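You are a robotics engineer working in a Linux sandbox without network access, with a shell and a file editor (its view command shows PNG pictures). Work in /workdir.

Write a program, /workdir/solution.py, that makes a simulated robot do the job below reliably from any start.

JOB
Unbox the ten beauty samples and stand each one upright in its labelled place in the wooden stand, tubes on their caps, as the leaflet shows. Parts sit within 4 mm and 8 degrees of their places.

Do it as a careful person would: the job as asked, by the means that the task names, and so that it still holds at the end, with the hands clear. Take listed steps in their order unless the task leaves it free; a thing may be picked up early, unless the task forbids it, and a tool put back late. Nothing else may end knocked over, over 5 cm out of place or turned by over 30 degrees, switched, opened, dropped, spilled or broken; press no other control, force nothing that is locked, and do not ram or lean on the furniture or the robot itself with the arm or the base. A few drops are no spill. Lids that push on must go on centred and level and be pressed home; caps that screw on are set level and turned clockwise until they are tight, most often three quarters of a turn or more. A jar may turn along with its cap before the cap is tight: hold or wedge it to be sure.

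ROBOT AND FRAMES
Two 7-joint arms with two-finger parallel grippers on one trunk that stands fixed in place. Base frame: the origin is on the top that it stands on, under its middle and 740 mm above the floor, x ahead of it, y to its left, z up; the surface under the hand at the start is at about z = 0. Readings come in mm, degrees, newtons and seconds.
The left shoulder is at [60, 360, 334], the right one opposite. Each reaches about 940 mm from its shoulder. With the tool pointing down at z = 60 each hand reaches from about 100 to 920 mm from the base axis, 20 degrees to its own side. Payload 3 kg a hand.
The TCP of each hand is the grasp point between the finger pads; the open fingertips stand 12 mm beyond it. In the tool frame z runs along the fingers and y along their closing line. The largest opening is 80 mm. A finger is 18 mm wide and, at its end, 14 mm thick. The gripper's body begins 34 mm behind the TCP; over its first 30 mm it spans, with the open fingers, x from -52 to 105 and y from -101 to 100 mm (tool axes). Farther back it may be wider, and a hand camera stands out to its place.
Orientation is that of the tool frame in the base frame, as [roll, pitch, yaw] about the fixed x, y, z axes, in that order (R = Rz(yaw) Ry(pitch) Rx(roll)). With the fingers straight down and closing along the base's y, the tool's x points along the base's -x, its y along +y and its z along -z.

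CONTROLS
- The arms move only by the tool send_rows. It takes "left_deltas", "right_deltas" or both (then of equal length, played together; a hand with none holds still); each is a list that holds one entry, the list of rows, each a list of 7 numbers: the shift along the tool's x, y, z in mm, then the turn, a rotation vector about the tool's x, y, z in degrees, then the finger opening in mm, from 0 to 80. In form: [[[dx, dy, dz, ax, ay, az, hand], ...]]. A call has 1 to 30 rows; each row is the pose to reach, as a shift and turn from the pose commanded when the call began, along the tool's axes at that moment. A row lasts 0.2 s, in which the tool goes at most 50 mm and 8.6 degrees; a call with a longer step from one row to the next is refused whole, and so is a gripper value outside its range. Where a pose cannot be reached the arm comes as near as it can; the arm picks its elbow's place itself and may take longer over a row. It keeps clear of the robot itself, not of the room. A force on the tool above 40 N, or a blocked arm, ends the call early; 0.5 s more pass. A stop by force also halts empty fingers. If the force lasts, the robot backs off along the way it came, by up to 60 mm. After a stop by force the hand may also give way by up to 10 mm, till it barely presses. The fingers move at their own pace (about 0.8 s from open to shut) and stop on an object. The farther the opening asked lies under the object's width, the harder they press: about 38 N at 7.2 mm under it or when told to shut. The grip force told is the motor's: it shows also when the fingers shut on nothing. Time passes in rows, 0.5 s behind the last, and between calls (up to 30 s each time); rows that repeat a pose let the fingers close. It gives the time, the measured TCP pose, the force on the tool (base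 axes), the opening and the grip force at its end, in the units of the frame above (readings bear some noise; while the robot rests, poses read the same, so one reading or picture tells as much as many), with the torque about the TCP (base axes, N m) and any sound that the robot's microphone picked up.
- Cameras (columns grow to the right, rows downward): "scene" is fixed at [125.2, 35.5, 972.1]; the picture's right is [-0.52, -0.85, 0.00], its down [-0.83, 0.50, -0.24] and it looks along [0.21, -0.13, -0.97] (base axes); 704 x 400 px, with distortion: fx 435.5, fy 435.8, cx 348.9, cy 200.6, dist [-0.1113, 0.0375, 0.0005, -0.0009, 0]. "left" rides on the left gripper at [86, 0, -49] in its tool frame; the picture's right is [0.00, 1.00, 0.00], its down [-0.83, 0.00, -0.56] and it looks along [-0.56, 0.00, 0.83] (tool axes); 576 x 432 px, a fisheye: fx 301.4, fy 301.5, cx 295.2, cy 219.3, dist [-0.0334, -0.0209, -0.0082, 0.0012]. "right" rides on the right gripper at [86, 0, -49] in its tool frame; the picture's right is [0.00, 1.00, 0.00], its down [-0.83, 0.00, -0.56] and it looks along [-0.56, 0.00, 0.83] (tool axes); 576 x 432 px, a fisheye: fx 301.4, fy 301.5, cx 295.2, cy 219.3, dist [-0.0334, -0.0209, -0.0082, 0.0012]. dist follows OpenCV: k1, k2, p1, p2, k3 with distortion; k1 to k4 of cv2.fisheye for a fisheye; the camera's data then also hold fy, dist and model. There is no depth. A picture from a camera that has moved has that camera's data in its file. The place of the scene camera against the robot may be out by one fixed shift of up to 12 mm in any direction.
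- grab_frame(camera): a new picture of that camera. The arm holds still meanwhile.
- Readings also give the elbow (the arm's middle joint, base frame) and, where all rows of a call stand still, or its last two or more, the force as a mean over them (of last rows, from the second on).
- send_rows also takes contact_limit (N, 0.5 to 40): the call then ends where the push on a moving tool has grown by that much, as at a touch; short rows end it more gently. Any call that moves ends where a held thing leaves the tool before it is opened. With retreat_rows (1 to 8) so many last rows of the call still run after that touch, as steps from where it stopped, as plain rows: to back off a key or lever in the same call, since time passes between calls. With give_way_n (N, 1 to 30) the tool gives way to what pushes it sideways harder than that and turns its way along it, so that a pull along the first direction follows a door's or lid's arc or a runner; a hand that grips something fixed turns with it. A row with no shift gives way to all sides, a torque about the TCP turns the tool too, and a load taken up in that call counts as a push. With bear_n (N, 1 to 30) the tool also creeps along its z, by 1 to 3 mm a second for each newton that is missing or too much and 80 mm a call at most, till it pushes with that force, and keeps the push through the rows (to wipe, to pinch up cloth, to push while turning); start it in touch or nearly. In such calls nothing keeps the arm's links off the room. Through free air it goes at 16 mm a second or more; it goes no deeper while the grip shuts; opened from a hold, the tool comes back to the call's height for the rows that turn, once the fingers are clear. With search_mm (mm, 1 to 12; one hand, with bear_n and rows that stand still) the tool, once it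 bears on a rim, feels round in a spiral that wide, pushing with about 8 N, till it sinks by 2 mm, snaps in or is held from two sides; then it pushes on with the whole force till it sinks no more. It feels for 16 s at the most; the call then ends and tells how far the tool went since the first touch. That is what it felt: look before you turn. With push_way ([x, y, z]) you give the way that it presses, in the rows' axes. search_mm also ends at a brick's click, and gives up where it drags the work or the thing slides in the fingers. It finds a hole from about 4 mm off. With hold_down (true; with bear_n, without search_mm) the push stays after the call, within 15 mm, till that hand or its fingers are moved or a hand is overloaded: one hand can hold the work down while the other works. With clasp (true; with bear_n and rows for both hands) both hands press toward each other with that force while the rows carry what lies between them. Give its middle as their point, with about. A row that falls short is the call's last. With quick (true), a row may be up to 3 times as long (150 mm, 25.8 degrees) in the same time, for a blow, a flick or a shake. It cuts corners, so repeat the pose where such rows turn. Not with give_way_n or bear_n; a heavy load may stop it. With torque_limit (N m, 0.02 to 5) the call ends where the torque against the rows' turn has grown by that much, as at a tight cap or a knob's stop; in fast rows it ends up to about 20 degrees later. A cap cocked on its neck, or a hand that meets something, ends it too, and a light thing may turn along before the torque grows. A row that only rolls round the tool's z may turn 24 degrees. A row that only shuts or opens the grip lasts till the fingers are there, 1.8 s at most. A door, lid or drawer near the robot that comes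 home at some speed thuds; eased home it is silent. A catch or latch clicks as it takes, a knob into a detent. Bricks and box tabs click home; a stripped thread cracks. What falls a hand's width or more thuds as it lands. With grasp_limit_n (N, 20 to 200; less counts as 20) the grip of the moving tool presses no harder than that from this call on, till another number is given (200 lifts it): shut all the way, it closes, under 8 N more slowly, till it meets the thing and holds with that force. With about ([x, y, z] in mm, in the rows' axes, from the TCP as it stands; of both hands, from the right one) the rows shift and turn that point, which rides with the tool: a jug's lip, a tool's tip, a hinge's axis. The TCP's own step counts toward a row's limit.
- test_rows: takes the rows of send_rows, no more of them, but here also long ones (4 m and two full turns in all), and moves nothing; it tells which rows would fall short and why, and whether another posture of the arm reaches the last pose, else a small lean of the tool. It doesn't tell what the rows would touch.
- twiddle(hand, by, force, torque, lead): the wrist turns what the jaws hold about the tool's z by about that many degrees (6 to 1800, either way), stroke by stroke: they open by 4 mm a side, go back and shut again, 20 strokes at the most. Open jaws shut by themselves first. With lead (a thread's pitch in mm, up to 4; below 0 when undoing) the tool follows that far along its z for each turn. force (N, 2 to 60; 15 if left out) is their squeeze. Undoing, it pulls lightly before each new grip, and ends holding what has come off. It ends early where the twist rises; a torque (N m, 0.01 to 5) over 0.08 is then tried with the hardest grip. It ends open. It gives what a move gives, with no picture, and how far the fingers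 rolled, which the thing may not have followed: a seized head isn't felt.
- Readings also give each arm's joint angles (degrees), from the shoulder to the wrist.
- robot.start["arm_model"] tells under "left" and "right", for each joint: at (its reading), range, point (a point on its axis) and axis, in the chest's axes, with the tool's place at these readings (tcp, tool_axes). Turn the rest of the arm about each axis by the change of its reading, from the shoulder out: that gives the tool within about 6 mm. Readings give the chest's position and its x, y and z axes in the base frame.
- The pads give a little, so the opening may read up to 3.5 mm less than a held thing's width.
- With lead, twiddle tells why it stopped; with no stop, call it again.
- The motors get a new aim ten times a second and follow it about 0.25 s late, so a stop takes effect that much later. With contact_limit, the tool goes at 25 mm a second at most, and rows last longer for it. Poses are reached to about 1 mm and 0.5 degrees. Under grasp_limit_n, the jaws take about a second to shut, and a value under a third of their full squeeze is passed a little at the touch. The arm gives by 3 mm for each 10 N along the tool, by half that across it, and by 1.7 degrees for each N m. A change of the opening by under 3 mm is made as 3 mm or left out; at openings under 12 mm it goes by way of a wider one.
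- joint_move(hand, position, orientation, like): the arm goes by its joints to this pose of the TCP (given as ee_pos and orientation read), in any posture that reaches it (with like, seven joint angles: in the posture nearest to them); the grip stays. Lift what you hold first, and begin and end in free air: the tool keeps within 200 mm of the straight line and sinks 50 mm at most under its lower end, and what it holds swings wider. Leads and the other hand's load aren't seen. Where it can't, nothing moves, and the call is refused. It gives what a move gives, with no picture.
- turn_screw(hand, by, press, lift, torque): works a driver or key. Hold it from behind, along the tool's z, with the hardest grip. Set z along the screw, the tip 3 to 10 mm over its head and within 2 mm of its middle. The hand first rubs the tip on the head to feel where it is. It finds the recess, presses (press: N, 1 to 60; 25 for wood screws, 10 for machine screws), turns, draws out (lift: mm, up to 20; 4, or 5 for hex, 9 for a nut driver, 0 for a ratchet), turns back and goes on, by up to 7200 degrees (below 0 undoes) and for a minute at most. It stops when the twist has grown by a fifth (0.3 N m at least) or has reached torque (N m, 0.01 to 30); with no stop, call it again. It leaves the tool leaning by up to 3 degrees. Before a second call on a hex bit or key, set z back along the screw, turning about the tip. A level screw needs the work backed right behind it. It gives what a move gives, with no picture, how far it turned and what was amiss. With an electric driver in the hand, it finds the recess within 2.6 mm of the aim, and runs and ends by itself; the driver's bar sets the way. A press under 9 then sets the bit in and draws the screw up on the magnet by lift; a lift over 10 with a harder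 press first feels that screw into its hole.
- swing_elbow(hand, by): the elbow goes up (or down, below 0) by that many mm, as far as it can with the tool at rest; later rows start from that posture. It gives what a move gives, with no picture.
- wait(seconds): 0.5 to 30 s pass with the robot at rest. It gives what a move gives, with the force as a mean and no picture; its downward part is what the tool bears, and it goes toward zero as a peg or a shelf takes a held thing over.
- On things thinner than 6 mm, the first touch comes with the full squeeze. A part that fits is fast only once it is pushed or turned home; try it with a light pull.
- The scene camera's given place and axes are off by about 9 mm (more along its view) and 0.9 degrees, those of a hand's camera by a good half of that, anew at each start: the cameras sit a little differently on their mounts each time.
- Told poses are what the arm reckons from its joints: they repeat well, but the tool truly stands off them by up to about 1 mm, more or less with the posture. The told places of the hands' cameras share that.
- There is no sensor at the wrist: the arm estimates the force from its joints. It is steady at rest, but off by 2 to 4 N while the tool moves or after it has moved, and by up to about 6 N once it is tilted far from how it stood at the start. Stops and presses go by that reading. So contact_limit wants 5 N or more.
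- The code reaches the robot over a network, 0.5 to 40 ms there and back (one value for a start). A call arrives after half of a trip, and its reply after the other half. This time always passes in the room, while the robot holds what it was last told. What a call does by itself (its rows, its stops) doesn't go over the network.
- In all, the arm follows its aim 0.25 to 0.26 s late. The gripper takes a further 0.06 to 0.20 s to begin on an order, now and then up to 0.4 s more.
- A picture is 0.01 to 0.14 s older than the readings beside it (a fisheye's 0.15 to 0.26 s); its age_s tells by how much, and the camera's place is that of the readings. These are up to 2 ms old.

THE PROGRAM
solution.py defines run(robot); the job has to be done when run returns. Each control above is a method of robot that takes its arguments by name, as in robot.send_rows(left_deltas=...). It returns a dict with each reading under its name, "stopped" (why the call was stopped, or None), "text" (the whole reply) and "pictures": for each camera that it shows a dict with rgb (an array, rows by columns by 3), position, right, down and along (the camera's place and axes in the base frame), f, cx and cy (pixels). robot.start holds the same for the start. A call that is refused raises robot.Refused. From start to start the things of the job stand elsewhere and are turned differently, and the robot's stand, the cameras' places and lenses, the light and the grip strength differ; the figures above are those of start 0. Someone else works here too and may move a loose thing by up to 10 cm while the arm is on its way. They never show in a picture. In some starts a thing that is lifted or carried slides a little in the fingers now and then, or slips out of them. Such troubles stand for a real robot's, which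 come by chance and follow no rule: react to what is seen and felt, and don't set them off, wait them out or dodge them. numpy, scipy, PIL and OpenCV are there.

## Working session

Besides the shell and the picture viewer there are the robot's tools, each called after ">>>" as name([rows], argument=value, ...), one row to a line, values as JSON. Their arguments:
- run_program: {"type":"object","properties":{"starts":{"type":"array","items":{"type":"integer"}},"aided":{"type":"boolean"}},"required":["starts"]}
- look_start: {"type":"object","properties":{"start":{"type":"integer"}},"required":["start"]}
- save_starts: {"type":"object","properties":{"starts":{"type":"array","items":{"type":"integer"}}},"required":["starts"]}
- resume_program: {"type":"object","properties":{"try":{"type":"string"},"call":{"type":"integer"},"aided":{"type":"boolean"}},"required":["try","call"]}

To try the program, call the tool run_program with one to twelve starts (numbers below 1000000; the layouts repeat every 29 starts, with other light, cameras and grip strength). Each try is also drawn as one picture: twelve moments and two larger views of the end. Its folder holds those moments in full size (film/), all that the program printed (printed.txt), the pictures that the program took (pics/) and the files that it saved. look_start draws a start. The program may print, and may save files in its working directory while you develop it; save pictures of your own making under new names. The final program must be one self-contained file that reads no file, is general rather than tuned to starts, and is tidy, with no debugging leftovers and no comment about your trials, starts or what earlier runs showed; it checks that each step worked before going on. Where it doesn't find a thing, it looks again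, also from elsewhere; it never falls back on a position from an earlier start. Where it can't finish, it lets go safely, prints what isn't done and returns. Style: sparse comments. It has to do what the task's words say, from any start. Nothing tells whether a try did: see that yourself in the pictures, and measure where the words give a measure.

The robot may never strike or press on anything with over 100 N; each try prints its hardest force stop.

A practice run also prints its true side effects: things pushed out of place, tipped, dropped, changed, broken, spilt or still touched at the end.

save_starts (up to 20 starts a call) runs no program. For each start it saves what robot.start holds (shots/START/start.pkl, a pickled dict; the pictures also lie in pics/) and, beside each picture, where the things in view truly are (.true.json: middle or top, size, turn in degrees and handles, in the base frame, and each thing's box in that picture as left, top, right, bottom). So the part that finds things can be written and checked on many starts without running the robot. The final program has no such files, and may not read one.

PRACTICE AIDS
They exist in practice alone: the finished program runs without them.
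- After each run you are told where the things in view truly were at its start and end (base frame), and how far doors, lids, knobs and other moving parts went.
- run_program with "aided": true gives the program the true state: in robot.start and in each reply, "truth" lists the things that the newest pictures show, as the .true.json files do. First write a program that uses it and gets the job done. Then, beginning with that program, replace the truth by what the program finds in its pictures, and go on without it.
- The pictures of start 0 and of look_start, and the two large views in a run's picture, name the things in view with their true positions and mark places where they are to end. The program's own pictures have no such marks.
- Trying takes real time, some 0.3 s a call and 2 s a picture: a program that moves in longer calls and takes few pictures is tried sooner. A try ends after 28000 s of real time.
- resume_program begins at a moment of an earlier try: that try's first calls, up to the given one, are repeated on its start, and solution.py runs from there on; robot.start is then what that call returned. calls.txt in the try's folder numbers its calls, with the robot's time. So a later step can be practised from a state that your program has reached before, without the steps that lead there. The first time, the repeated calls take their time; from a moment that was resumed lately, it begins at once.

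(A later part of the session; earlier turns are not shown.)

```bash
cd /workdir; cat src/c_arm.py
```

```text
# ---------------------------------------------------------------- the arms

DOWN = np.diag([-1.0, 1.0, -1.0])
FINGERTIP = 12
FINGER = np.array([(x, y, z) for x in (-9, 9) for y, z in ((0, 12), (14, 12), (27, -24), (27, -34), (0, -8), (8, -34))])
FINGERS = {side: Hull(FINGER * (1, side, 1)) for side in (-1, 1)}
PALM = [lofted(None, 4, (-34, 21, 102), (-60, 24, 102), (-100, 31, 102)),
        block((-52, -25), (-17, 17), (-78, -37)),
        block((76, 113), (-17, 17), (-78, -38)),
        block((25, 90), (-8, 8), (-105, -65)),
        block((-28, 28), (-98, 98), (-140, -100)),
        lofted(None, 12, (-100, 47, 47), (-190, 47, 47))]
FINGER_SKIN = FINGERS[1].skin(4)[0]
PALM_SKIN = np.vstack([hull.skin(spacing)[0] for hull, spacing in zip(PALM, (9, 8, 9, 14, 22, 22))])
LINK_RADIUS = 58
FOREARM = np.array([(0, 0, -330), (0, 0, -265), (0, 30, -205), (0, 60, -140), (0, 68, -70), (0, 70, 0), (0, 0, 0)])


def hand_solids(tool, opening):
    return placed(tool, PALM) + [(tool @ pose((0, side * opening / 2, 0)), FINGERS[side]) for side in FINGERS]


def hand_balls(tool, opening):
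    finger = FINGER_SKIN + (0, opening / 2, 0)
    points = np.vstack([finger, finger * (1, -1, 1), PALM_SKIN])
    return carry(tool, points), np.r_[np.zeros(2 * len(finger)), np.full(len(PALM_SKIN), 2.0)]


def ball_gap(first, second):
    return size(first[:, None] - second).min()


class Arm:
    UPPER, FORE, WRIST = np.array([82.5, 0, 316]), np.array([-82.5, 0, 384]), np.array([-88.0, 0, 207])

    def __init__(self, robot, name):
        self.robot, self.name = robot, name
        model = robot.start['arm_model'][name]
        self.limits = np.array(model['range'])
        self.shoulder = np.array(model['point'][0]) + robot.start['chest position']
        self.side = 1 if name == 'left' else -1
        self.signs = np.where(np.arange(7) % 2, 1, -self.side)
        self.read(robot.start)
        self.aim, self.asked = self.tool, min(80.0, self.opening)
        self.held, self.hold = None, None

    def read(self, reply):
        def value(key):
            return np.array(reply[f'{self.name}_{key}'], float)

        self.tool = pose(value('ee_pos'), Rotation.from_euler('xyz', value('orientation'), degrees=True).as_matrix())
        self.joints, self.force = value('joint angles'), value('force')
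        self.opening, self.squeeze = float(value('opening')), float(value('grip_force'))

    def chain(self, joints):
        turns = list(itertools.accumulate(
            (rot(Y if i % 2 else Z, angle) for i, angle in enumerate(joints * self.signs)), np.matmul))
        elbow = self.shoulder + turns[2] @ self.UPPER
        wrist = elbow + turns[3] @ self.FORE
        return turns, elbow, wrist, pose(wrist + turns[5] @ self.WRIST, turns[6])

    def tool_at(self, joints):
        return self.chain(joints)[3]

    def links(self, joints):
        """Middles of balls that cover the links; the first 12 are the column and the upper arm."""
        turns, elbow, wrist, tool = self.chain(joints)
        return np.vstack([self.shoulder * (1, 1, 0) + (15, 0, 10),
                          np.linspace(self.shoulder * (1, 1, 0.25), self.shoulder, 5),
                          self.shoulder + np.outer((-70, 70), turns[1][:, Y]),
                          self.shoulder + np.outer((75, 145, 215), turns[2][:, Z]),
                          elbow - turns[2] @ (45, 0, 55),
                          elbow + np.outer((-55, 55), turns[3][:, Y]),
                          carry(pose(wrist, turns[4]), FOREARM * (1, -self.side, 1)),
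                          carry(tool, [(0, 0, -215)])])

    def margin(self, joints):
        return np.minimum(joints - self.limits[:, 0], self.limits[:, 1] - joints)

    def postures(self, tool):
        """Joint angles that reach the pose, for a range of angles of the last joint."""
        last = np.arange(self.limits[6, 0] + 4, self.limits[6, 1] - 3, 2.5) * self.signs[6]
        hand = tool[:3, :3] @ rot(Z, -last)
        span = tool[:3, 3] - times(hand, self.WRIST) - self.shoulder
        upper, fore = size(self.UPPER), size(self.FORE)
        straight = np.arcsin(self.UPPER[X] / upper) - np.arcsin(self.FORE[X] / fore)
        found = []
        with np.errstate(invalid='ignore', divide='ignore'):
            bend = np.degrees(straight + np.arccos((size(span) ** 2 - upper ** 2 - fore ** 2) / (2 * upper * fore)))
            in_fore = times(rot(Y, -bend), self.UPPER) + self.FORE
            in_hand = times(np.swapaxes(hand, 1, 2), span)
            for flip in (1, -1):
                nod = (flip * np.arccos(in_fore[:, Z] / np.hypot(in_hand[:, X], in_hand[:, Z]))
                       - np.arctan2(in_hand[:, X], in_hand[:, Z]))
                nod = (np.degrees(nod) + 107) % 360 - 107
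                across = times(rot(Y, nod), in_hand) / in_fore[:, :1]
                roll = np.degrees(np.arctan2(-across[:, Y], across[:, X]))
                arm = hand @ rot(Y, -nod) @ rot(Z, -roll) @ rot(Y, -bend)
                for back in (1, -1):
                    first = np.degrees([np.arctan2(back * arm[:, 1, 2], back * arm[:, 0, 2]),
                                        back * np.arccos(np.clip(arm[:, 2, 2], -1, 1)),
                                        np.arctan2(back * arm[:, 2, 1], -back * arm[:, 2, 0])])
                    found.append(np.c_[first.T, bend, roll, nod, last] * self.signs)
        found = np.vstack(found)
        return found[self.margin(found).min(-1) > 4]

    def strain(self, joints):
        """How awkward postures are: near a joint's end, stretched out, or with the elbow to the side."""
        tight = np.maximum(0, 1 - self.margin(joints) / (25, 20, 25, 15, 25, 20, 14))
        stretched = np.maximum(0, 1 - (joints[..., 3] - 27) / 35)
        twisted = (joints[..., [0, 2, 4]] / (130, 70, 90)) ** 2
        return 10 * (tight ** 2).sum(-1) + 10 * stretched ** 2 + twisted.sum(-1)

    def follow(self, tools):
        """(strain, postures) for passing smoothly through the poses, or None."""
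        costs = trails = None
        for tool in tools:
            found = self.postures(tool)
            if not len(found):
                return None
            strain = self.strain(found) / len(tools)
            kept = np.argsort(strain)[:60]
            found, strain = found[kept], strain[kept]
            if trails is None:
                costs, trails = strain, found[:, None]
            else:
                total = costs + (size(found[:, None] - trails[:, -1]) / 45) ** 4
                costs = total.min(1) + strain
                trails = np.concatenate([trails[total.argmin(1)], found[:, None]], 1)
        return costs.min(), trails[costs.argmin()]

    def balls(self, joints, opening, load=None):
        """Balls that cover the hand and its load, given as (sample, hold)."""
        tool = self.tool_at(joints)
        points, radii = hand_balls(tool, opening)
        if load:
            sample, hold = load
            points = np.vstack([points, carry(tool @ inverse(hold), sample.skin[::3])])
            radii = np.r_[radii, np.full(len(points) - len(radii), 2.0)]
        return points, radii

    def load(self):
        return (self.held, self.hold) if self.held else None

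    def solids(self):
        return hand_solids(self.tool, self.opening)

    def rows(self, goals, openings=None, **limits):
        """Moves through the poses, one row each; tells whether the last one was reached."""
        openings = openings or [self.asked] * len(goals)
        rows = [[*map(float, step_between(self.aim, goal)), float(opening)] for goal, opening in zip(goals, openings)]
        reply = self.robot.send_rows(**{f'{self.name}_deltas': [rows]}, **limits)
        self.read(reply)
        self.asked = openings[-1]
        miss = step_between(goals[-1], self.tool)
        reached = not reply['stopped'] and size(miss[:3]) < 4 and size(miss[3:]) < 3
        self.aim = goals[-1] if reached else self.tool
        return reached

    def line(self, start, goal, pace):
        step = step_between(start, goal)
        count = int(np.clip(np.ceil(max(size(step[:3]) / pace, size(step[3:]) / 6)), 1, 24))
        return list(start @ from_step(np.outer(np.arange(1, count + 1) / count, step)))

    def glide(self, goal, pace=30, opening=None, **limits):
        goals = self.line(self.aim, goal, pace) + [goal]
        return self.rows(goals, None if opening is None else [opening] * len(goals), **limits)

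    def trimmed(self, goal):
        """The goal, with half of what the motors now leave over taken out."""
        return pose((self.aim[:3, 3] - self.tool[:3, 3]) / 2) @ goal

    def set_fingers(self, opening):
        self.rows([self.aim], [opening])

    def swing(self, joints):
        """Goes to the posture by the joints; tells whether it got there."""
        goal = self.tool_at(joints)
        angles = Rotation.from_matrix(goal[:3, :3]).as_euler('xyz', degrees=True)
        try:
            reply = self.robot.joint_move(hand=self.name, position=goal[:3, 3].tolist(), orientation=angles.tolist(),
                                          like=joints.tolist())
        except self.robot.Refused:
            return False
        self.read(reply)
        reached = not reply['stopped'] and size(self.tool[:3, 3] - goal[:3, 3]) < 6
        self.aim = goal if reached else self.tool
        return reached
```

```bash
cd /workdir; cat src/e_plan.py
```

```text
# ---------------------------------------------------------------- planning

Grasp = namedtuple('Grasp', 'way pitch height back', defaults=(0,))
Reach = namedtuple('Reach', 'arm grasp top aside')
Meeting = namedtuple('Meeting', 'pose giver taker')
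Plan = namedtuple('Plan', 'take meeting put turn drop')
SAFE_HEIGHT = TOPMOST + 30
TAKE_PLAY, RELEASE_PLAY = 4.5, 2.0
STANDOFF = 70


def hold_of(grasp):
    """The tool's pose in the sample's frame."""
    return backed(pose(grasp.height * UP, rot(Z, grasp.way) @ rot(Y, grasp.pitch) @ DOWN), grasp.back)


def backed(tool, distance):
    return tool @ pose(-distance * UP)


def width_at_pads(sample, hold):
    points = carry(inverse(hold), sample.skin)
    between = (abs(points[:, X]) < 10) & (points[:, Z] > -9) & (points[:, Z] < FINGERTIP + 1)
    return np.ptp(points[between, Y]) if between.any() else 0.0


@cache
def opening_for(sample, grasp, play):
    """The opening that lets the fingers slide on and off."""
    along = sample.skin[:, Z] - grasp.height
    passed = ((along > -15) | (abs(grasp.pitch) > 130)) & ((along < 15) | (abs(grasp.pitch) < 50))
    width = 2 * abs(sample.skin[passed] @ hold_of(grasp)[:3, Y]).max()
    return float(np.clip(width + 2 * play, 14, 80))


def crowding(gap):
    return np.inf if gap < 1 else max(0.0, 8 - gap) ** 2 / 3 + 10 / gap ** 2


def by_cost(options, *stages):
    """Yields (cost, option), cheapest first; the stages' costs are worked out only as needed."""
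    heap = [(cost, 0, index, option) for index, (cost, option) in enumerate(options)]
    heapq.heapify(heap)
    while heap:
        cost, stage, index, option = heapq.heappop(heap)
        if stage == len(stages):
            yield cost, option
        elif (extra := stages[stage](*option)) < np.inf:
            heapq.heappush(heap, (cost + extra, stage + 1, index, option))


class Planner:
    """Knows what stands where, and finds grasps and ways that touch nothing."""

    def __init__(self, robot):
        self.robot = robot
        self.arms = [Arm(robot, name) for name in ('right', 'left')]
        self.samples = make_samples()
        self.stand, self.box, self.leaflet = Thing('stand', STAND), Thing('box', BOX), Thing('leaflet', LEAFLET)
        self.room = ROOM + placed(pose(robot.start['pictures']['scene']['position']), [block(*[(-50, 50)] * 3)])
        self.random = np.random.default_rng(0)
        self.parked = {arm: self.parking(arm) for arm in self.arms}

    def other(self, arm):
        return self.arms[arm is self.arms[0]]

    def supports(self):
        return self.room + self.stand.solids() + self.box.solids()

    def neighbours(self, but=None):
        skipped = [but] + [arm.held for arm in self.arms]
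        return [solid for thing in [self.leaflet] + self.samples if thing not in skipped for solid in thing.solids()]

    def obstacles(self, but=None):
        return self.supports() + self.neighbours(but)

    def parking(self, arm):
        """Postures in which the arm keeps out of the other's way."""
        postures = [np.array([-bearing, *rest], float)
                    for rest in ((-20, 0, 135, 0, 65, -45), (-46, 0, 120, 0, 68, -45)) for bearing in (55, 30, 0)]
        gaps = [min(clearance(*arm.balls(joints, 80), self.room), clearance(arm.links(joints)[8:], LINK_RADIUS, self.room))
                for joints in postures]
        return [joints for joints, gap in zip(postures, gaps) if gap > max(gaps) - 10]

    def gap_between(self, arm, joints, other_joints, load=None, hands=True):
        other = self.other(arm)
        links, other_links = arm.links(joints), other.links(other_joints)
        gap = ball_gap(links, other_links) - 2 * LINK_RADIUS
        if gap > 300:
            return gap
        points, radii = arm.balls(joints, arm.asked, load)
        other_hand = hand_solids(other.tool_at(other_joints), other.asked)
        gap = min(gap, ball_gap(points[::4], other_links) - LINK_RADIUS, clearance(links, LINK_RADIUS, other_hand))
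        if hands and other.held:
            other_hand += placed(other.tool_at(other_joints) @ inverse(other.hold), other.held.hulls)
        return min(gap, clearance(points[::2], radii[::2], other_hand)) if hands else gap

    def gap_of_links(self, arm, joints, obstacles, load=None):
        links = arm.links(joints)
        return min(clearance(links[8:], LINK_RADIUS, obstacles), ball_gap(links[-4:], links[:11]) - 2 * LINK_RADIUS,
                   ball_gap(arm.balls(joints, 80, load)[0][::4], links[:12]) - LINK_RADIUS)

    def gap_all_round(self, arm, joints, obstacles):
        points, radii = arm.balls(joints, arm.asked, arm.load())
        return min(clearance(points[::2], radii[::2], obstacles), self.gap_of_links(arm, joints, obstacles, arm.load()),
                   self.gap_between(arm, joints, self.other(arm).joints, arm.load()))

    def route(self, arm, goal, direct=True):
        """Postures that lead to the goal by straight, free lines in joint space."""
        obstacles = self.obstacles()
        start = arm.joints
        needed = min(22, *(self.gap_all_round(arm, end, obstacles) - 3 for end in (start, goal)))

        def free(first, second):
            count = int(abs(second - first)[:6].max() / 4 + abs(second - first)[6] / 12) + 3
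            return all(self.gap_all_round(arm, joints, obstacles) >= needed
                       for joints in self.random.permutation(np.linspace(first, second, count)))

        if direct and free(start, goal):
            return [goal]
        for spread in np.linspace(8, 50, 120):
            via = start + self.random.uniform(0.2, 0.8) * (goal - start) + self.random.normal(0, spread, 7)
            if arm.margin(via).min() > 10 and free(start, via) and free(via, goal):
                return [via, goal]
        raise Setback(f'no free way for the {arm.name} arm')

    def column(self, arm, tool, lowest, obstacles):
        """(cost, top posture, other arm's posture) for the way straight up from a pose, till all is cleared."""
        for extra, rise in ((0, max(SAFE_HEIGHT - lowest, STANDOFF + 10)), (4, STANDOFF + 25)):
            if found := arm.follow([raised(tool, share * rise) for share in (0, 0.33, 0.66, 1)]):
                break
        else:
            return np.inf, None, None
        strain, postures = found
        best = -np.inf, None
        for aside in self.parked[self.other(arm)]:
            gap = min(self.gap_between(arm, joints, aside) for joints in postures[::3])
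            if gap > best[0] + 3:
                best = gap, aside
            if gap >= 40:
                break
        gap = min(best[0], *(self.gap_of_links(arm, joints, obstacles) for joints in postures[::3]))
        return extra + strain + crowding(gap / 3.5), postures[-1], best[1]

    def reaches(self, sample, at, play):
        """Cost functions for holding the sample at a pose: room for the hand, and the arm's posture."""
        supports, neighbours = self.supports(), self.neighbours(sample)
        lowest = carry(at, sample.corners)[:, Z].min()

        @cache
        def room(grasp, drop=0):
            balls = hand_balls(raised(at @ hold_of(grasp), drop), opening_for(sample, grasp, play))
            return crowding(min(clearance(*balls, neighbours, 8), 3 * (clearance(*balls, supports, 4) - 0.7)))

        @cache
        def posture(arm, grasp):
            return self.column(arm, at @ hold_of(grasp), lowest, supports + neighbours)

        return room, posture

    def placings(self, sample):
        """Yields (cost, (reach, drop)) for standing the sample in its place, with the label to the front."""
        room, posture = self.reaches(sample, self.stand.pose @ sample.seat, RELEASE_PLAY)
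        options = [(abs(pitch) / 8 + (height - sample.heights[0]) / 4 + drop / 4, (arm, Grasp(way, pitch, height), drop))
                   for arm in self.arms for way in sample.ways for height in sample.heights
                   for pitch in ((0, -10, 10) if sample.thin else (0, -12, 12, -24, 24, -36, 36))
                   for drop in ((0,) if sample.thin else (0, 4, 8, 11))]
        seen = set()
        for cost, (arm, grasp, drop) in by_cost(options, lambda arm, grasp, drop: room(grasp, drop),
                                                lambda arm, grasp, drop: posture(arm, grasp)[0]):
            if (arm, grasp) not in seen:
                seen.add((arm, grasp))
                yield cost, (Reach(arm, grasp, *posture(arm, grasp)[1:]), drop)

    def turns(self, sample):
        """(cost, turn): a sample may stand turned where its shape allows, though label to the front is best."""
        return [(5.0 * (turn != 0), turn) for turn in range(0, 360, max(sample.symmetry, 30))]

    def plan_direct(self, sample):
        room, posture = self.reaches(sample, sample.pose, TAKE_PLAY)
        best = np.inf, None
        for count, (cost, (put, drop)) in enumerate(self.placings(sample)):
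            if cost + 1 > best[0] or (count > 40 and best[1]):
                break
            options = [(extra, (put.grasp._replace(way=(put.grasp.way - turn) % 360), turn)) for extra, turn in self.turns(sample)]
            for extra, (grasp, turn) in by_cost(options, lambda grasp, turn: room(grasp),
                                                lambda grasp, turn: posture(put.arm, grasp)[0]):
                if cost + extra < best[0]:
                    best = cost + extra, Plan(Reach(put.arm, grasp, *posture(put.arm, grasp)[1:]), None, put, turn, drop)
                break
        return best

    def givings(self, sample):
        """Yields (cost, reach) for taking the sample near its foot."""
        room, posture = self.reaches(sample, sample.pose, TAKE_PLAY)
        options = []
        for way in range(0, 360, 10 if sample.symmetry == 10 else 90):
            for pitch in (*range(-180, -59, 10), *range(90, 171, 10)):
                lean = 180 - tilt_of(sample.pose @ hold_of(Grasp(way, pitch, 0)))
                cost = lean / 10 + min(abs(abs(pitch) - 90), 180 - abs(pitch)) / 8 + 6 * (pitch > 0)
                options += [(cost + back / 4 + (height - 11) / 4, (arm, Grasp(way, pitch, height, back)))
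                            for arm in self.arms for height in (11, 15, 26, 34) for back in (0, 2, 4, 6, 8, 10)
                            if lean < 45 and height < max(12, 0.4 * sample.length)]
        for cost, (arm, grasp) in by_cost(options, lambda arm, grasp: room(grasp), lambda arm, grasp: posture(arm, grasp)[0]):
            yield cost, Reach(arm, grasp, *posture(arm, grasp)[1:])

    def meeting(self, sample, giver, given, taken):
        """(cost, meeting) for passing the sample from one hand to the other in the air."""
        taker, obstacles = self.other(giver), self.obstacles(sample)
        holds = {giver: hold_of(given), taker: hold_of(taken)}
        options = []
        for x, y, slope, bearing, roll in grid((340, 420, 500), (-70, 0, 70), range(0, 81, 20), range(-50, 51, 25), (-35, 0, 35)):
            turn = rot(Z, taker.side * 90 + bearing) @ rot(Y, 90 - slope) @ rot(Z, roll - given.way)
            at = pose((x, y, 300), turn)
            cost = sum(((180 - tilt_of(at @ hold)) / 70) ** 2 for hold in holds.values())
            options.append((cost + abs(x - 420) / 160 + abs(y) / 140 + abs(bearing) / 100 + abs(roll) / 100, (at, {})))

        def posture_of(arm):
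            def stage(at, postures):
                tool = at @ holds[arm]
                found = arm.follow([tool, backed(tool, STANDOFF)])
                postures[arm] = found and found[1]
                return found[0] if found else np.inf
            return stage

        def room(at, postures):
            gaps = [self.gap_between(giver, postures[giver][0], postures[taker][0], hands=False)]
            for arm in (giver, taker):
                for joints in postures[arm]:
                    gaps += [clearance(*arm.balls(joints, 80), obstacles), self.gap_of_links(arm, joints, obstacles)]
            return crowding(min(gaps) / 5)

        for cost, (at, postures) in by_cost(options, posture_of(giver), posture_of(taker), room):
            return cost, Meeting(at, postures[giver][0], postures[taker][1])
        return np.inf, None

    def plan_handover(self, sample):
        givings = list(itertools.islice(self.givings(sample), 40))
        options = []
        for arm in self.arms:
            takes = [(cost, take) for cost, take in givings if take.arm is not arm][:4]
            puts = itertools.islice((option for option in self.placings(sample) if option[1][0].arm is arm), 10 * bool(takes))
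            for (put_cost, (put, drop)), (take_cost, take), (extra, turn) in itertools.product(puts, takes, self.turns(sample)):
                taken = put.grasp._replace(way=(put.grasp.way - turn) % 360)
                options.append((put_cost + take_cost + extra, (take, taken, put, turn, drop)))

        def hands(take, taken, *_):
            giving = hand_solids(hold_of(take.grasp), opening_for(sample, take.grasp, TAKE_PLAY))
            return crowding(clearance(*hand_balls(hold_of(taken), opening_for(sample, taken, TAKE_PLAY)), giving, 12) / 1.5)

        best = np.inf, None
        for count, (cost, (take, taken, put, turn, drop)) in enumerate(by_cost(options, hands)):
            if cost + 5 > best[0] or count > (3 if best[1] else 15):
                break
            extra, meeting = self.meeting(sample, take.arm, take.grasp, taken)
            if cost + extra < best[0]:
                best = cost + extra, Plan(take, meeting, put, turn, drop)
        return best

    def plan(self, sample):
        cost, plan = self.plan_direct(sample) if tilt_of(sample.pose) < 40 else self.plan_handover(sample)
        if plan is None:
            raise Setback(f'no way to bring the {sample.name} to its place')
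        return plan
```

```bash
cd /workdir; cat src/f_moves.py src/h_job.py; cat dev/aided_eyes.py dev/spy.py dev/build_aided.sh
```

```text
# ---------------------------------------------------------------- getting about

CAMERA_PLACE, CAMERA_DIP = np.array([86.0, 0.0, -49.0]), 55.8


class Lost(Setback):
    """A sample is not where it was thought to be."""


def hops(arm, start, goal):
    """Splits a line in joint space so that the tool keeps near a straight line in each piece."""
    places = np.array([arm.tool_at(joints)[:3, 3] for joints in np.linspace(start, goal, 9)])
    stray = size(places - np.linspace(places[0], places[-1], 9)).max()
    if stray < 120 and places[:, Z].min() > min(places[0, Z], places[-1, Z]) - 30:
        return [goal]
    return hops(arm, start, (start + goal) / 2) + hops(arm, (start + goal) / 2, goal)


class Mover(Planner):
    def check_grip(self, arm):
        if arm.held and arm.opening < 0.4:
            sample, arm.held = arm.held, None
            sample.pose = None
            raise Lost(f'the {sample.name} left the fingers')

    def travel(self, arm, goal):
        for attempt in range(4):
            if abs(arm.joints - goal).max() < 4 and size(arm.tool[:3, 3] - arm.tool_at(goal)[:3, 3]) < 4:
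                return
            path = [arm.joints] + self.route(arm, goal, direct=attempt == 0)
            arrived = all(arm.swing(joints) for pair in zip(path, path[1:]) for joints in hops(arm, *pair))
            self.check_grip(arm)
            if arrived:
                return
        raise Setback(f'the {arm.name} arm did not get there')

    def arrive(self, reach):
        self.travel(self.other(reach.arm), reach.aside)
        self.travel(reach.arm, reach.top)

    def go(self, arm, goal, **how):
        reached = arm.glide(goal, **how)
        self.check_grip(arm)
        if not reached:
            raise Setback(f'the {arm.name} hand stopped short')

    def rise(self, arm, height=SAFE_HEIGHT):
        """Lifts the hand and its load straight up, gently at first, as far toward the height as it goes."""
        lowest = arm.balls(arm.joints, arm.opening, arm.load())[0][:, Z].min()
        for rise in np.arange(height - lowest, 5, -20):
            goal = raised(arm.aim, rise)
            if len(arm.postures(goal)):
                clear = raised(arm.aim, min(rise, 25))
                arm.rows(arm.line(arm.aim, clear, 7) + arm.line(clear, goal, 30))
                break
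        self.check_grip(arm)

    def park(self, arm):
        self.travel(arm, self.parked[arm][0])

    def face(self, target, distance, bearing=0, dip=65, arms=None):
        """Brings a hand's camera to look at the target, from as near the given side as it can."""
        obstacles = self.obstacles()
        options = []
        for arm, swerve, steeper in itertools.product(arms or self.arms, range(-90, 91, 15), (0, -15, 15)):
            turn = rot(Z, bearing + swerve) @ rot(Y, dip + steeper - CAMERA_DIP) @ DOWN
            sight = rot(Z, bearing + swerve) @ rot(Y, dip + steeper) @ (distance, 0, 0)
            options.append((abs(swerve) / 10 + abs(steeper) / 10, (arm, pose(target - sight - turn @ CAMERA_PLACE, turn), [])))

        def posture(arm, tool, found):
            best = arm.follow([tool])
            if not best:
                return np.inf
            found.append(best[1][0])
            gap = min(clearance(*hand_balls(tool, 80), obstacles), self.gap_of_links(arm, found[0], obstacles),
                      self.gap_between(arm, found[0], self.parked[self.other(arm)][0]))
            return best[0] if gap > 30 else np.inf

        for _, (arm, _, (joints,)) in by_cost(options, posture):
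            if self.gap_between(arm, joints, self.other(arm).joints) < 40:
                self.park(self.other(arm))
            try:
                self.travel(arm, joints)
            except Setback:
                self.park(self.other(arm))
                self.travel(arm, joints)
            return arm
        raise Setback('no place to look from')


# ---------------------------------------------------------------- the job

HOVER = 14
LEAN = pose((1.3, 0, 0), rot(Y, 2.5))


class Job(Watcher):
    def grip(self, arm, sample, goal):
        """Closes the fingers on a sample; the hand is expected at the goal."""
        hold = inverse(sample.pose) @ goal
        arm.set_fingers(0)
        if arm.opening < 0.4 or abs(arm.opening + 1.3 - width_at_pads(sample, hold)) > 4:
            raise Lost(f'the fingers missed the {sample.name}')
        arm.held, arm.hold = sample, hold

    def take(self, sample, reach):
        arm, hold = reach.arm, hold_of(reach.grasp)
        self.arrive(reach)
        self.go(arm, raised(sample.pose @ hold, STANDOFF), opening=opening_for(sample, reach.grasp, TAKE_PLAY))
        self.sight(arm, sample)
        goal = sample.pose @ hold
        self.go(arm, raised(goal, 40))
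        self.go(arm, arm.trimmed(goal), pace=5, contact_limit=8)
        self.grip(arm, sample, goal)
        self.rise(arm)

    def hand_over(self, sample, plan):
        giver, taker = plan.take.arm, plan.put.arm
        taken = plan.put.grasp._replace(way=(plan.put.grasp.way - plan.turn) % 360)
        self.travel(giver, plan.meeting.giver)
        self.travel(taker, plan.meeting.taker)
        taker.set_fingers(opening_for(sample, taken, TAKE_PLAY))
        self.sight_held(taker, giver)
        goal = sample.pose @ hold_of(taken)
        self.go(taker, backed(goal, 45))
        self.go(taker, taker.trimmed(goal), pace=5, contact_limit=8)
        self.grip(taker, sample, goal)
        giver.held = None
        giver.set_fingers(opening_for(sample, plan.take.grasp, TAKE_PLAY))
        giver.glide(backed(giver.aim, STANDOFF), pace=15)
        self.check_grip(taker)

    def seat_of(self, sample, turn):
        return self.stand.pose @ sample.seat @ (LEAN if sample.thin else np.eye(4)) @ spun(Z, turn)

    def insert(self, arm, goal):
        """Lowers the held sample from just over the rim; tells whether it went in."""
        depth = arm.tool[Z, 3] - goal[Z, 3]
        steps = [*np.arange(1.5, min(depth, 10), 1.5), *np.arange(12, depth - 1, 3), depth, depth]
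        arm.rows([raised(arm.trimmed(goal), depth - step) for step in steps], contact_limit=6)
        self.check_grip(arm)
        return arm.tool[Z, 3] - goal[Z, 3] < 2.5

    def put(self, sample, plan):
        arm = plan.put.arm
        self.arrive(plan.put)
        for attempt in range(4):
            self.go(arm, raised(self.seat_of(sample, plan.turn) @ arm.hold, HOLE_DEPTH + HOVER))
            self.align(arm)
            goal = self.seat_of(sample, plan.turn) @ arm.hold
            self.go(arm, raised(goal, HOLE_DEPTH + 4), pace=5)
            if self.insert(arm, raised(goal, plan.drop - 0.5)):
                break
        else:
            raise Setback(f'the {sample.name} did not go in')
        arm.held, sample.pose = None, self.seat_of(sample, plan.turn)
        arm.set_fingers(opening_for(sample, plan.put.grasp, RELEASE_PLAY))
        self.rise(arm)
        self.inspect(arm, sample)

    def bring(self, sample):
        plan = self.plan(sample)
        self.take(sample, plan.take)
        if plan.meeting:
            self.hand_over(sample, plan)
        self.put(sample, plan)

    def run(self):
        self.survey()
        for sample in self.samples:
            for attempt in range(4):
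                try:
                    self.bring(sample)
                    break
                except Setback as setback:
                    print(f'{sample.name}: {setback}')
                    self.recover(sample)
        for arm in self.arms:
            self.park(arm)


def run(robot):
    Job(robot).run()


KEYS=['large','small','shampoo','mask','hand cream','polish','vial','lipstick','balm','serum']
def tpose(t):
    R=rot(2,t['yaw']+90)@rot(1,t['tilt'] if t['tilt']>30 else 0)
    return pose(np.array(t['centre'])-R[:,2]*t['size'][2]/2,R)
class Watcher(Mover):
    def snap(self,arm,tag):
        self.robot.tag=tag; self.robot.extra=dict(hold=arm.hold,held=arm.held and arm.held.name,stand=self.stand.pose,box=self.box.pose,poses={s.name:s.pose for s in self.samples})
        r=self.robot.grab_frame(camera=arm.name); return {t['name']:t for t in r.get('truth',[])}
    def absorb(self,T,only=None):
        for n,t in T.items():
            if n=='sample stand': self.stand.pose=tpose(t)
            elif 'july' in n: self.box.pose=tpose(t)
            elif 'leaflet' in n: self.leaflet.pose=pose(t['centre'][:2]+[0],rot(2,t['yaw']+90))@pose((-96.5,0,0),rot(1,27))
            for k,s in zip(KEYS,self.samples):
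                if k in n and not any(a.held is s for a in self.arms) and not s.done:
                    p=tpose(t)
                    if s.pose is not None and size(p[:3,3]-s.pose[:3,3])>3: print('MOVED',s.name,s.pose[:3,3].round(),t)
                    s.pose=p
    def survey(self):
        keep=self.room
        for arm in self.arms:
            arm.glide(raised(arm.aim,max(0,360-arm.aim[2,3])))
        self.room=keep+placed(pose(),[block((100,800),(-900,900),(0,140)),block((480,800),(-900,900),(0,270))])
        for y,arm in ((-330,0),(330,1),(-80,0),(100,1)):
            arm=self.arms[arm]; self.face(np.array([380,y,0.]),380,0,70,[arm]); arm.glide(arm.aim); self.absorb(self.snap(arm,'survey'))
        self.room=keep
        for arm in self.arms[::-1]:
            for b,o in ((0,80),(arm.side*-60,0),(arm.side*-30,80)):
                self.face(self.stand.pose[:3,3]+(0,0,30),250,b,65,[arm]); arm.glide(arm.aim,opening=o); arm.glide(arm.aim); self.absorb(self.snap(arm,'stand'))
        for b in (30,-30):
            arm=self.face(self.box.pose[:3,3]+(20,0,30),290,b,60); arm.glide(arm.aim); self.absorb(self.snap(arm,'box'))
    def sight(self,arm,sample):
        self.absorb(self.snap(arm,'pre '+sample.name))
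    def sight_held(self,taker,giver):
        self.snap(giver,'give '+giver.held.name); T=self.snap(taker,'meet '+giver.held.name)
        giver.held.pose=giver.tool@inverse(giver.hold)
        print('  meet',carry(giver.held.pose,[(0,0,giver.held.length/2)]).round(1),[t['centre'] for n,t in T.items() if KEYS[self.samples.index(giver.held)] in n])
    def align(self,arm):
        s=arm.held; T=self.snap(arm,'hover '+s.name); self.absorb(T)
        t=[t for n,t in T.items() if KEYS[self.samples.index(s)] in n][0]
        P=arm.tool@inverse(arm.hold); d=np.array(t['centre'])-carry(P,[(0,0,s.length/2)])[0]
        print('  hover',s.name,d.round(1),t['tilt'],t['yaw'])
        if size(d)>1.6: arm.hold=inverse(pose(d)@P)@arm.tool
    def inspect(self,arm,sample):
        sample.done=True; T=self.snap(arm,'after '+sample.name)
        for n,t in T.items():
            if KEYS[self.samples.index(sample)] in n: print('  after',sample.name,(np.array(t['centre'])-carry(self.stand.pose@sample.seat,[(0,0,sample.length/2)])[0]).round(1),t['tilt'],t['yaw'])
    def recover(self,sample):
        for arm in self.arms:
            if arm.held: print('HOLDING'); arm.held=None
            if arm.opening<70: arm.set_fingers(min(80,max(14,arm.opening+9)))
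            self.rise(arm)
        for arm in self.arms: self.park(arm)
        for y in (-200,150):
            arm=self.face(np.array([380,y,0.]),380,0,70); arm.glide(arm.aim,opening=80); T=self.snap(arm,'search'); self.absorb(T)
            print('  search',[(t['centre'],t['yaw'],t['tilt'],t['foot_top_z']) for n,t in T.items() if KEYS[self.samples.index(sample)] in n])
        if sample.pose is None: raise RuntimeError('gone')


import pickle as _pk, traceback as _tb, time as _tm
class _Spy:
    def __init__(s,r):
        s.r=r; s.start=r.start; s.Refused=r.Refused; s.log=[]; s.calls=[]; s.tag=''; s.extra=None; s.last=r.start; s.txt=open('trace.txt','w'); s.n=0
    def __getattr__(s,name):
        def call(**kw):
            s.n+=1
            import inspect as _i
            who='<'.join(f.function for f in _i.stack()[1:7] if f.function not in('<genexpr>','run','call','<module>'))
            try: r=getattr(s.r,name)(**kw)
            except s.Refused as e:
                s.n-=1; print('REFUSED',who,kw.get('hand'),np.round(kw.get('like',0)),np.round(s.last.get(str(kw.get('hand'))+'_joint angles',0)),e); s.txt.write(f'REFUSED {name} {kw}\n'); raise
            st={k:v for k,v in r.items() if k not in('pictures','truth','text')}
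            if name=='grab_frame':
                r2={k:v for k,v in r.items() if k!='text'}; r2['state']={k:v for k,v in s.last.items() if k not in('pictures','truth','text')}; r2['extra']=s.extra; r2['call']=s.n
                s.log.append((s.tag or who,kw['camera'],r2)); s.txt.write(f'{s.n} PIC {len(s.log)-1} {s.tag} {who}\n'); s.tag=''
            elif name!='test_rows':
                s.last=r; h=kw.get('hand') or ('left' if 'left_deltas' in kw else 'right')
                odd={k:v for k,v in st.items() if k not in s.start and 'mean' not in k and 'allow' not in k and 'stopped' not in k}
                line=f"{s.n} t{r['t']} {name[:4]} {h[0]} {who} p{np.round(r[h+'_ee_pos'],1)} q{np.round(r[h+'_joint angles']).astype(int)} F{r[h+'_force']} op{r[h+'_opening']} {r['stopped'] or ''} {odd or ''}"
                if 'like' in kw: line+=f" dq{abs(np.array(kw['like'])-r[h+'_joint angles']).max():.0f}"
                s.txt.write(line+'\n'); s.txt.flush(); s.calls.append((s.n,name,kw,st))
                if (r['stopped'] or odd) and not ('insert' in who and 'row 1' in str(r['stopped']) and 'row 1 ' not in str(r['stopped']) and 'heard' not in odd): print(line[:260])
            return r
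        return call
_run=run
def run(robot):
    np.set_printoptions(precision=1,suppress=True,linewidth=200)
    s=_Spy(robot); t0=_tm.time()
    try: _run(s)
    except Exception: _tb.print_exc(limit=-4)
    finally:
        _pk.dump(s.log,open('log.pkl','wb')); _pk.dump((robot.start,s.calls),open('calls.pkl','wb')); print('real',round(_tm.time()-t0),'cpu',round(_tm.process_time()),'calls',s.n,'pics',len(s.log),'t',s.last['t'])
cd /workdir; cat src/a_geometry.py src/b_things.py src/c_arm.py src/e_plan.py src/f_moves.py dev/aided_eyes.py src/h_job.py dev/spy.py > solution.py; python3 -c "import solution"
```

```bash
cd /workdir; grep -n -i "force\|blocked\|REFUSED" runs/011_start15/trace.txt | cut -c1-330 | head -30; ls runs/011_start15; cat dev/mock.py dev/cam.py dev/sheet.py dev/lay.py
```

```text
99:99 t149.6 join l swing<travel<arrive<take<bring p[606.2 247.8 434.3] q[-14  -7  25 113   4  64 -77] F[-1.7, 0.1, -0.3] op37.9 stopped (left hand): the force on the tool passed its limit at 40 N (the readings are from after the stop); the commanded pose is now the measured one {'stops so far': '1, the hardest at 40 N'} dq13
100:100 t150.7 join l swing<travel<arrive<take<bring p[581.6 292.2 385.8] q[-16  -7  22 118   4  67 -75] F[-1.4, 2.1, 0.0] op37.9 stopped (left hand): the force on the tool passed its limit at 40 N (the readings are from after the stop); the commanded pose is now the measured one {'stops so far': '2, the hardest at 40 N'} dq12
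101:101 t151.6 join l swing<travel<arrive<take<bring p[580.9 295.4 385.3] q[-16  -7  22 118   4  67 -75] F[-2.2, 1.3, 1.1] op37.9 stopped (left hand): the force on the tool passed its limit at 40 N (the readings are from after the stop); the commanded pose is now the measured one {'stops so far': '3, the hardest at 40 N'} dq26
133:133 t205.3 join l swing<travel<arrive<take<bring p[591.8  80.  461.1] q[ 14   6   6  95  25  80 -78] F[-1.2, 0.7, 0.5] op13.9 stopped (left hand): the force on the tool passed its limit at 42 N (the readings are from after the stop); the commanded pose is now the measured one {'stops so far': '4, the hardest at 42 N'} dq30
134:134 t206.2 join l swing<travel<arrive<take<bring p[592.5  85.5 459.9] q[ 14   5   6  96  25  79 -78] F[-2.9, 0.7, 0.2] op13.9 stopped (left hand): the force on the tool passed its limit at 40 N (the readings are from after the stop); the commanded pose is now the measured one {'stops so far': '5, the hardest at 42 N'} dq51
135:135 t207.2 join l swing<travel<arrive<take<bring p[593.1  94.8 461.2] q[ 13   5   6  96  25  80 -77] F[-2.2, 1.2, 0.0] op13.9 stopped (left hand): the force on the tool passed its limit at 40 N (the readings are from after the stop); the commanded pose is now the measured one {'stops so far': '6, the hardest at 42 N'} dq23
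200:REFUSED joint_move {'hand': 'right', 'position': [312.46547767650094, -720.6008835155646, 364.64450991480976], 'orientation': [180.0, 0.0, 170.0], 'like': [-55.0, -20.0, 0.0, 135.0, 0.0, 65.0, -45.0]}
201:REFUSED joint_move {'hand': 'right', 'position': [394.4788057174785, -515.6603408927742, 285.9445691613871], 'orientation': [167.71378774386042, -7.95812654241973, -170.3767703664327], 'like': [-24.461301932217122, -19.930092553796985, -2.77441993729618, 144.7903004594845, 4.539848040705174, 68.84533900355474, -37.8708282276
202:REFUSED joint_move {'hand': 'right', 'position': [400.6421637462133, -622.6203526145165, 347.5626206722826], 'orientation': [167.80907225251937, 9.121398724066593, 171.92114468079572], 'like': [-25.585457535171447, -22.25829856893877, -16.350528916694355, 139.70245009794428, 10.32288163771872, 61.188305840444784, -38.6656025
203:REFUSED joint_move {'hand': 'right', 'position': [413.1665124929997, -576.7111484931164, 323.7770612268281], 'orientation': [177.9426330157297, -5.308843643649098, -172.27022354510757], 'like': [-26.94398286359604, -19.427334450913495, -3.679167885667499, 139.4969698022626, -3.159681394696605, 65.37838745775369, -36.53611867
206:REFUSED joint_move {'hand': 'right', 'position': [312.46547767650094, -720.6008835155646, 364.64450991480976], 'orientation': [180.0, 0.0, 170.0], 'like': [-55.0, -20.0, 0.0, 135.0, 0.0, 65.0, -45.0]}
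207:REFUSED joint_move {'hand': 'right', 'position': [378.6004550387075, -591.7734553171754, 447.4857037630834], 'orientation': [-170.02871432065584, 3.35477423645076, -176.7752939288578], 'like': [-44.496587341502476, -36.142892611859324, 8.766969923035601, 137.94281623160134, -0.3155671812031443, 68.87739161458997, -39.8326727
209:REFUSED joint_move {'hand': 'right', 'position': [312.46547767650094, -720.6008835155646, 364.64450991480976], 'orientation': [180.0, 0.0, 170.0], 'like': [-55.0, -20.0, 0.0, 135.0, 0.0, 65.0, -45.0]}
210:REFUSED joint_move {'hand': 'right', 'position': [360.49082844017147, -487.31683676701397, 175.29012256142246], 'orientation': [159.6017147213398, -10.884568218894163, 171.67027223433743], 'like': [-24.0549667395573, -12.430653897182072, -5.729690130516294, 156.84268404761872, 17.23346996889415, 54.26723513398648, -31.588808
calls.pkl
calls.txt
film
film.png
log.pkl
pics
printed.txt
solution.py
trace.txt
import sys,pickle,time,numpy as np
sys.path.insert(0,'/workdir/dev')
from lay import layout
def load(*parts):
    ns={}
    for p in parts: exec(compile(open(f'/workdir/src/{p}.py').read(),p,'exec'),ns)
    return ns
KEYS=['large','small','shampoo','mask','hand cream','polish','vial','lipstick','balm','serum']
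def tpose(ns,t,length=None):
    R=ns['rot'](2,t['yaw']+90)@ns['rot'](1,t['tilt'] if t['tilt']>30 else 0)
    return ns['pose'](np.array(t['centre'])-R[:,2]*t['size'][2]/2,R)
def set_truth(ns,J,T):
    P=ns['pose'];rot=ns['rot']
    for n,t in T.items():
        if n=='sample stand': J.stand.pose=tpose(ns,t)
        elif 'july' in n: J.box.pose=tpose(ns,t)
        elif 'leaflet' in n:
            J.leaflet.pose=P(t['centre'][:2]+[0],rot(2,t['yaw']+90))@P((-96.5,0,0),rot(1,27))
        else:
            for k,s in zip(KEYS,J.samples):
                if k in n: s.pose=tpose(ns,t)
    if J.stand.pose is None: J.stand.pose=P((0,-345,0))@J.box.pose
    if J.box.pose is None: J.box.pose=P((0,345,0))@J.stand.pose
class R0:
    def __init__(s,n): s.start=pickle.load(open(f'/workdir/shots/{n}/start.pkl','rb'))
if __name__=='__main__':
    ns=load('a_geometry','b_things','c_arm','e_plan')
    print(len(ns['FINGER_SKIN']),len(ns['PALM_SKIN']))
    for n in eval(sys.argv[1]):
        J=ns['Planner'](R0(n)); set_truth(ns,J,layout(n)); print('layout',n,J.stand.pose[:2,3])
        for s in J.samples:
            t=time.time(); c,p=J.plan_direct(s) if ns['tilt_of'](s.pose)<40 else J.plan_handover(s)
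            if p is None: print('  ',s.name,'NONE',round(time.time()-t,1))
            else:
                gap=lambda r,at,play,d:round(float(ns['clearance'](*ns['hand_balls'](ns['raised'](at@ns['hold_of'](r.grasp),d),ns['opening_for'](s,r.grasp,play)),J.obstacles(s))),1)
                print(f'  {s.name:13s} {c:5.1f} {time.time()-t:4.1f}s take',p.take.arm.name[0],tuple(p.take.grasp),gap(p.take,s.pose,4.5,0),'put',p.put.arm.name[0],tuple(p.put.grasp),gap(p.put,J.stand.pose@s.seat,2.0,p.drop),'turn',p.turn,'drop',p.drop,p.put.top.round().astype(int),
                  '') if c>float(sys.argv[2]) else None
            s.pose=J.stand.pose@s.seat@(ns['pose']((1.1,0,0),ns['rot'](1,2.5)) if s.thin else np.eye(4))
import numpy as np, cv2, pickle
from scipy.spatial.transform import Rotation as Rot
class V:
    def __init__(s,p):
        s.rgb=p['rgb']; s.C0=np.array(p['position'],float); R=np.array([p['right'],p['down'],p['along']],float).T
        u,_,vt=np.linalg.svd(R); s.R0=u@vt; s.f=np.array([p['f'],p['fy']]); s.c=np.array([p['cx'],p['cy']]); s.k=np.array(p['dist']); s.set(np.zeros(6)); s.fs=1; s.dc=np.zeros(2)
        s.im=s.rgb.astype(np.float32)
    def set(s,d): s.R=s.R0@Rot.from_rotvec(d[3:6],degrees=True).as_matrix(); s.C=s.C0+s.R0@d[:3]
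    def proj(s,P):
        q=(P-s.C)@s.R; r=np.hypot(q[...,0],q[...,1])+1e-9; t=np.arctan2(r,q[...,2]); t2=t*t; k=s.k
        td=t*(1+t2*(k[0]+t2*(k[1]+t2*(k[2]+t2*k[3]))))
        return q[...,:2]*(td/r)[...,None]*s.f*s.fs+s.c+s.dc
    def ray(s,uv):
        m=(np.asarray(uv,float)-s.c-s.dc)/s.f/s.fs; td=np.linalg.norm(m,axis=-1)+1e-12; t=td.copy(); k=s.k
        for _ in range(20):
            t2=t*t; t=td/(1+t2*(k[0]+t2*(k[1]+t2*(k[2]+t2*k[3]))))
        return np.concatenate([m*(np.sin(t)/td)[...,None],np.cos(t)[...,None]],-1)@s.R.T
    def samp(s,uv,im=None):
        im=s.im if im is None else im
        uv=uv.astype(np.float32); return cv2.remap(im,uv[...,0],uv[...,1],cv2.INTER_CUBIC)
    def plane(s,o,a,b,ra,rb,res):
        A,Bb=np.meshgrid(np.arange(ra[0],ra[1],res),np.arange(rb[0],rb[1],res))
        P=np.array(o)+A[...,None]*np.array(a)+Bb[...,None]*np.array(b)
        return np.clip(s.samp(s.proj(P)),0,255).astype(np.uint8)[:,:,::-1].copy()
def load(f):
    L=pickle.load(open(f,'rb')); return [V(r['pictures'][c]) for t,c,r in L],L
def grid(im,ra,rb,res,step=10,flipb=False):
    for a in range(int(np.ceil(ra[0]/step))*step,int(ra[1]),step):
        x=int(round((a-ra[0])/res)); cv2.line(im,(x,0),(x,6),(0,0,255),1); cv2.line(im,(x,im.shape[0]-6),(x,im.shape[0]),(0,0,255),1)
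        if a%(2*step)==0: cv2.putText(im,str(a),(x-10,18),0,.4,(0,0,255),1)
        for b in range(int(np.ceil(rb[0]/step))*step,int(rb[1]),step):
            y=int(round((b-rb[0])/res)); cv2.circle(im,(x,y),1,(0,255,255),-1)
    for b in range(int(np.ceil(rb[0]/step))*step,int(rb[1]),step):
        y=int(round((b-rb[0])/res)); cv2.putText(im,str(b),(0,y+4),0,.4,(0,0,255),1)
    return im
import pickle,sys,cv2,numpy as np
def sheet(ims,cols,out,scale=1):
    ims=[cv2.resize(i,None,fx=scale,fy=scale,interpolation=cv2.INTER_CUBIC if scale>1 else cv2.INTER_AREA) if scale!=1 else i for i in ims]
    H=max(i.shape[0] for i in ims);W=max(i.shape[1] for i in ims)
    ims=[np.pad(i,((0,H-i.shape[0]),(0,W-i.shape[1]),(0,0))) for i in ims]
    while len(ims)%cols: ims.append(np.zeros_like(ims[0]))
    cv2.imwrite(out,np.vstack([np.hstack(ims[i:i+cols]) for i in range(0,len(ims),cols)]))
if __name__=='__main__':
    L=pickle.load(open(sys.argv[1],'rb')); idx=eval(sys.argv[2]); cols=int(sys.argv[3]); sc=float(sys.argv[4]); rot=len(sys.argv)>5
    ims=[]
    for i in idx:
        tag,c,r=L[i]; im=r['pictures'][c]['rgb'][:,:,::-1].copy()
        if rot: im=im[::-1,::-1].copy()
        cv2.putText(im,f'{i} {tag}',(5,18),0,.6,(0,0,255),1); ims.append(im)
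    sheet(ims,cols,'v/m.png',sc)
import json,glob,numpy as np
def layout(s):
    T={}
    for c in('scene','left','right'):
        for t in json.load(open(f'/workdir/shots/{s}/pics/000_{c}.true.json'))['things']: T[t['name']]=t
    return T
if __name__=='__main__':
  import pickle
  for s in range(29):
    T=layout(s); g=lambda k:[t for n,t in T.items() if k in n]
    b=g('july'); st=[t for n,t in T.items() if n=='sample stand']; l=g('leaflet')
    f=lambda a:(a[0]['centre'][:2],a[0]['yaw']) if a else None
    loose=[(n.split()[-1],t['centre'],t['yaw'],t['tilt']) for n,t in T.items() if t['foot_top_z'][0]<2 and 'stand' not in n and 'july' not in n]
    S=pickle.load(open(f'shots/{s}/start.pkl','rb'))
    print(s,len(T),'box',f(b),'st',f(st),'leaf',f(l),loose,np.round(S['left_ee_pos']),np.round(S['right_ee_pos']))
```

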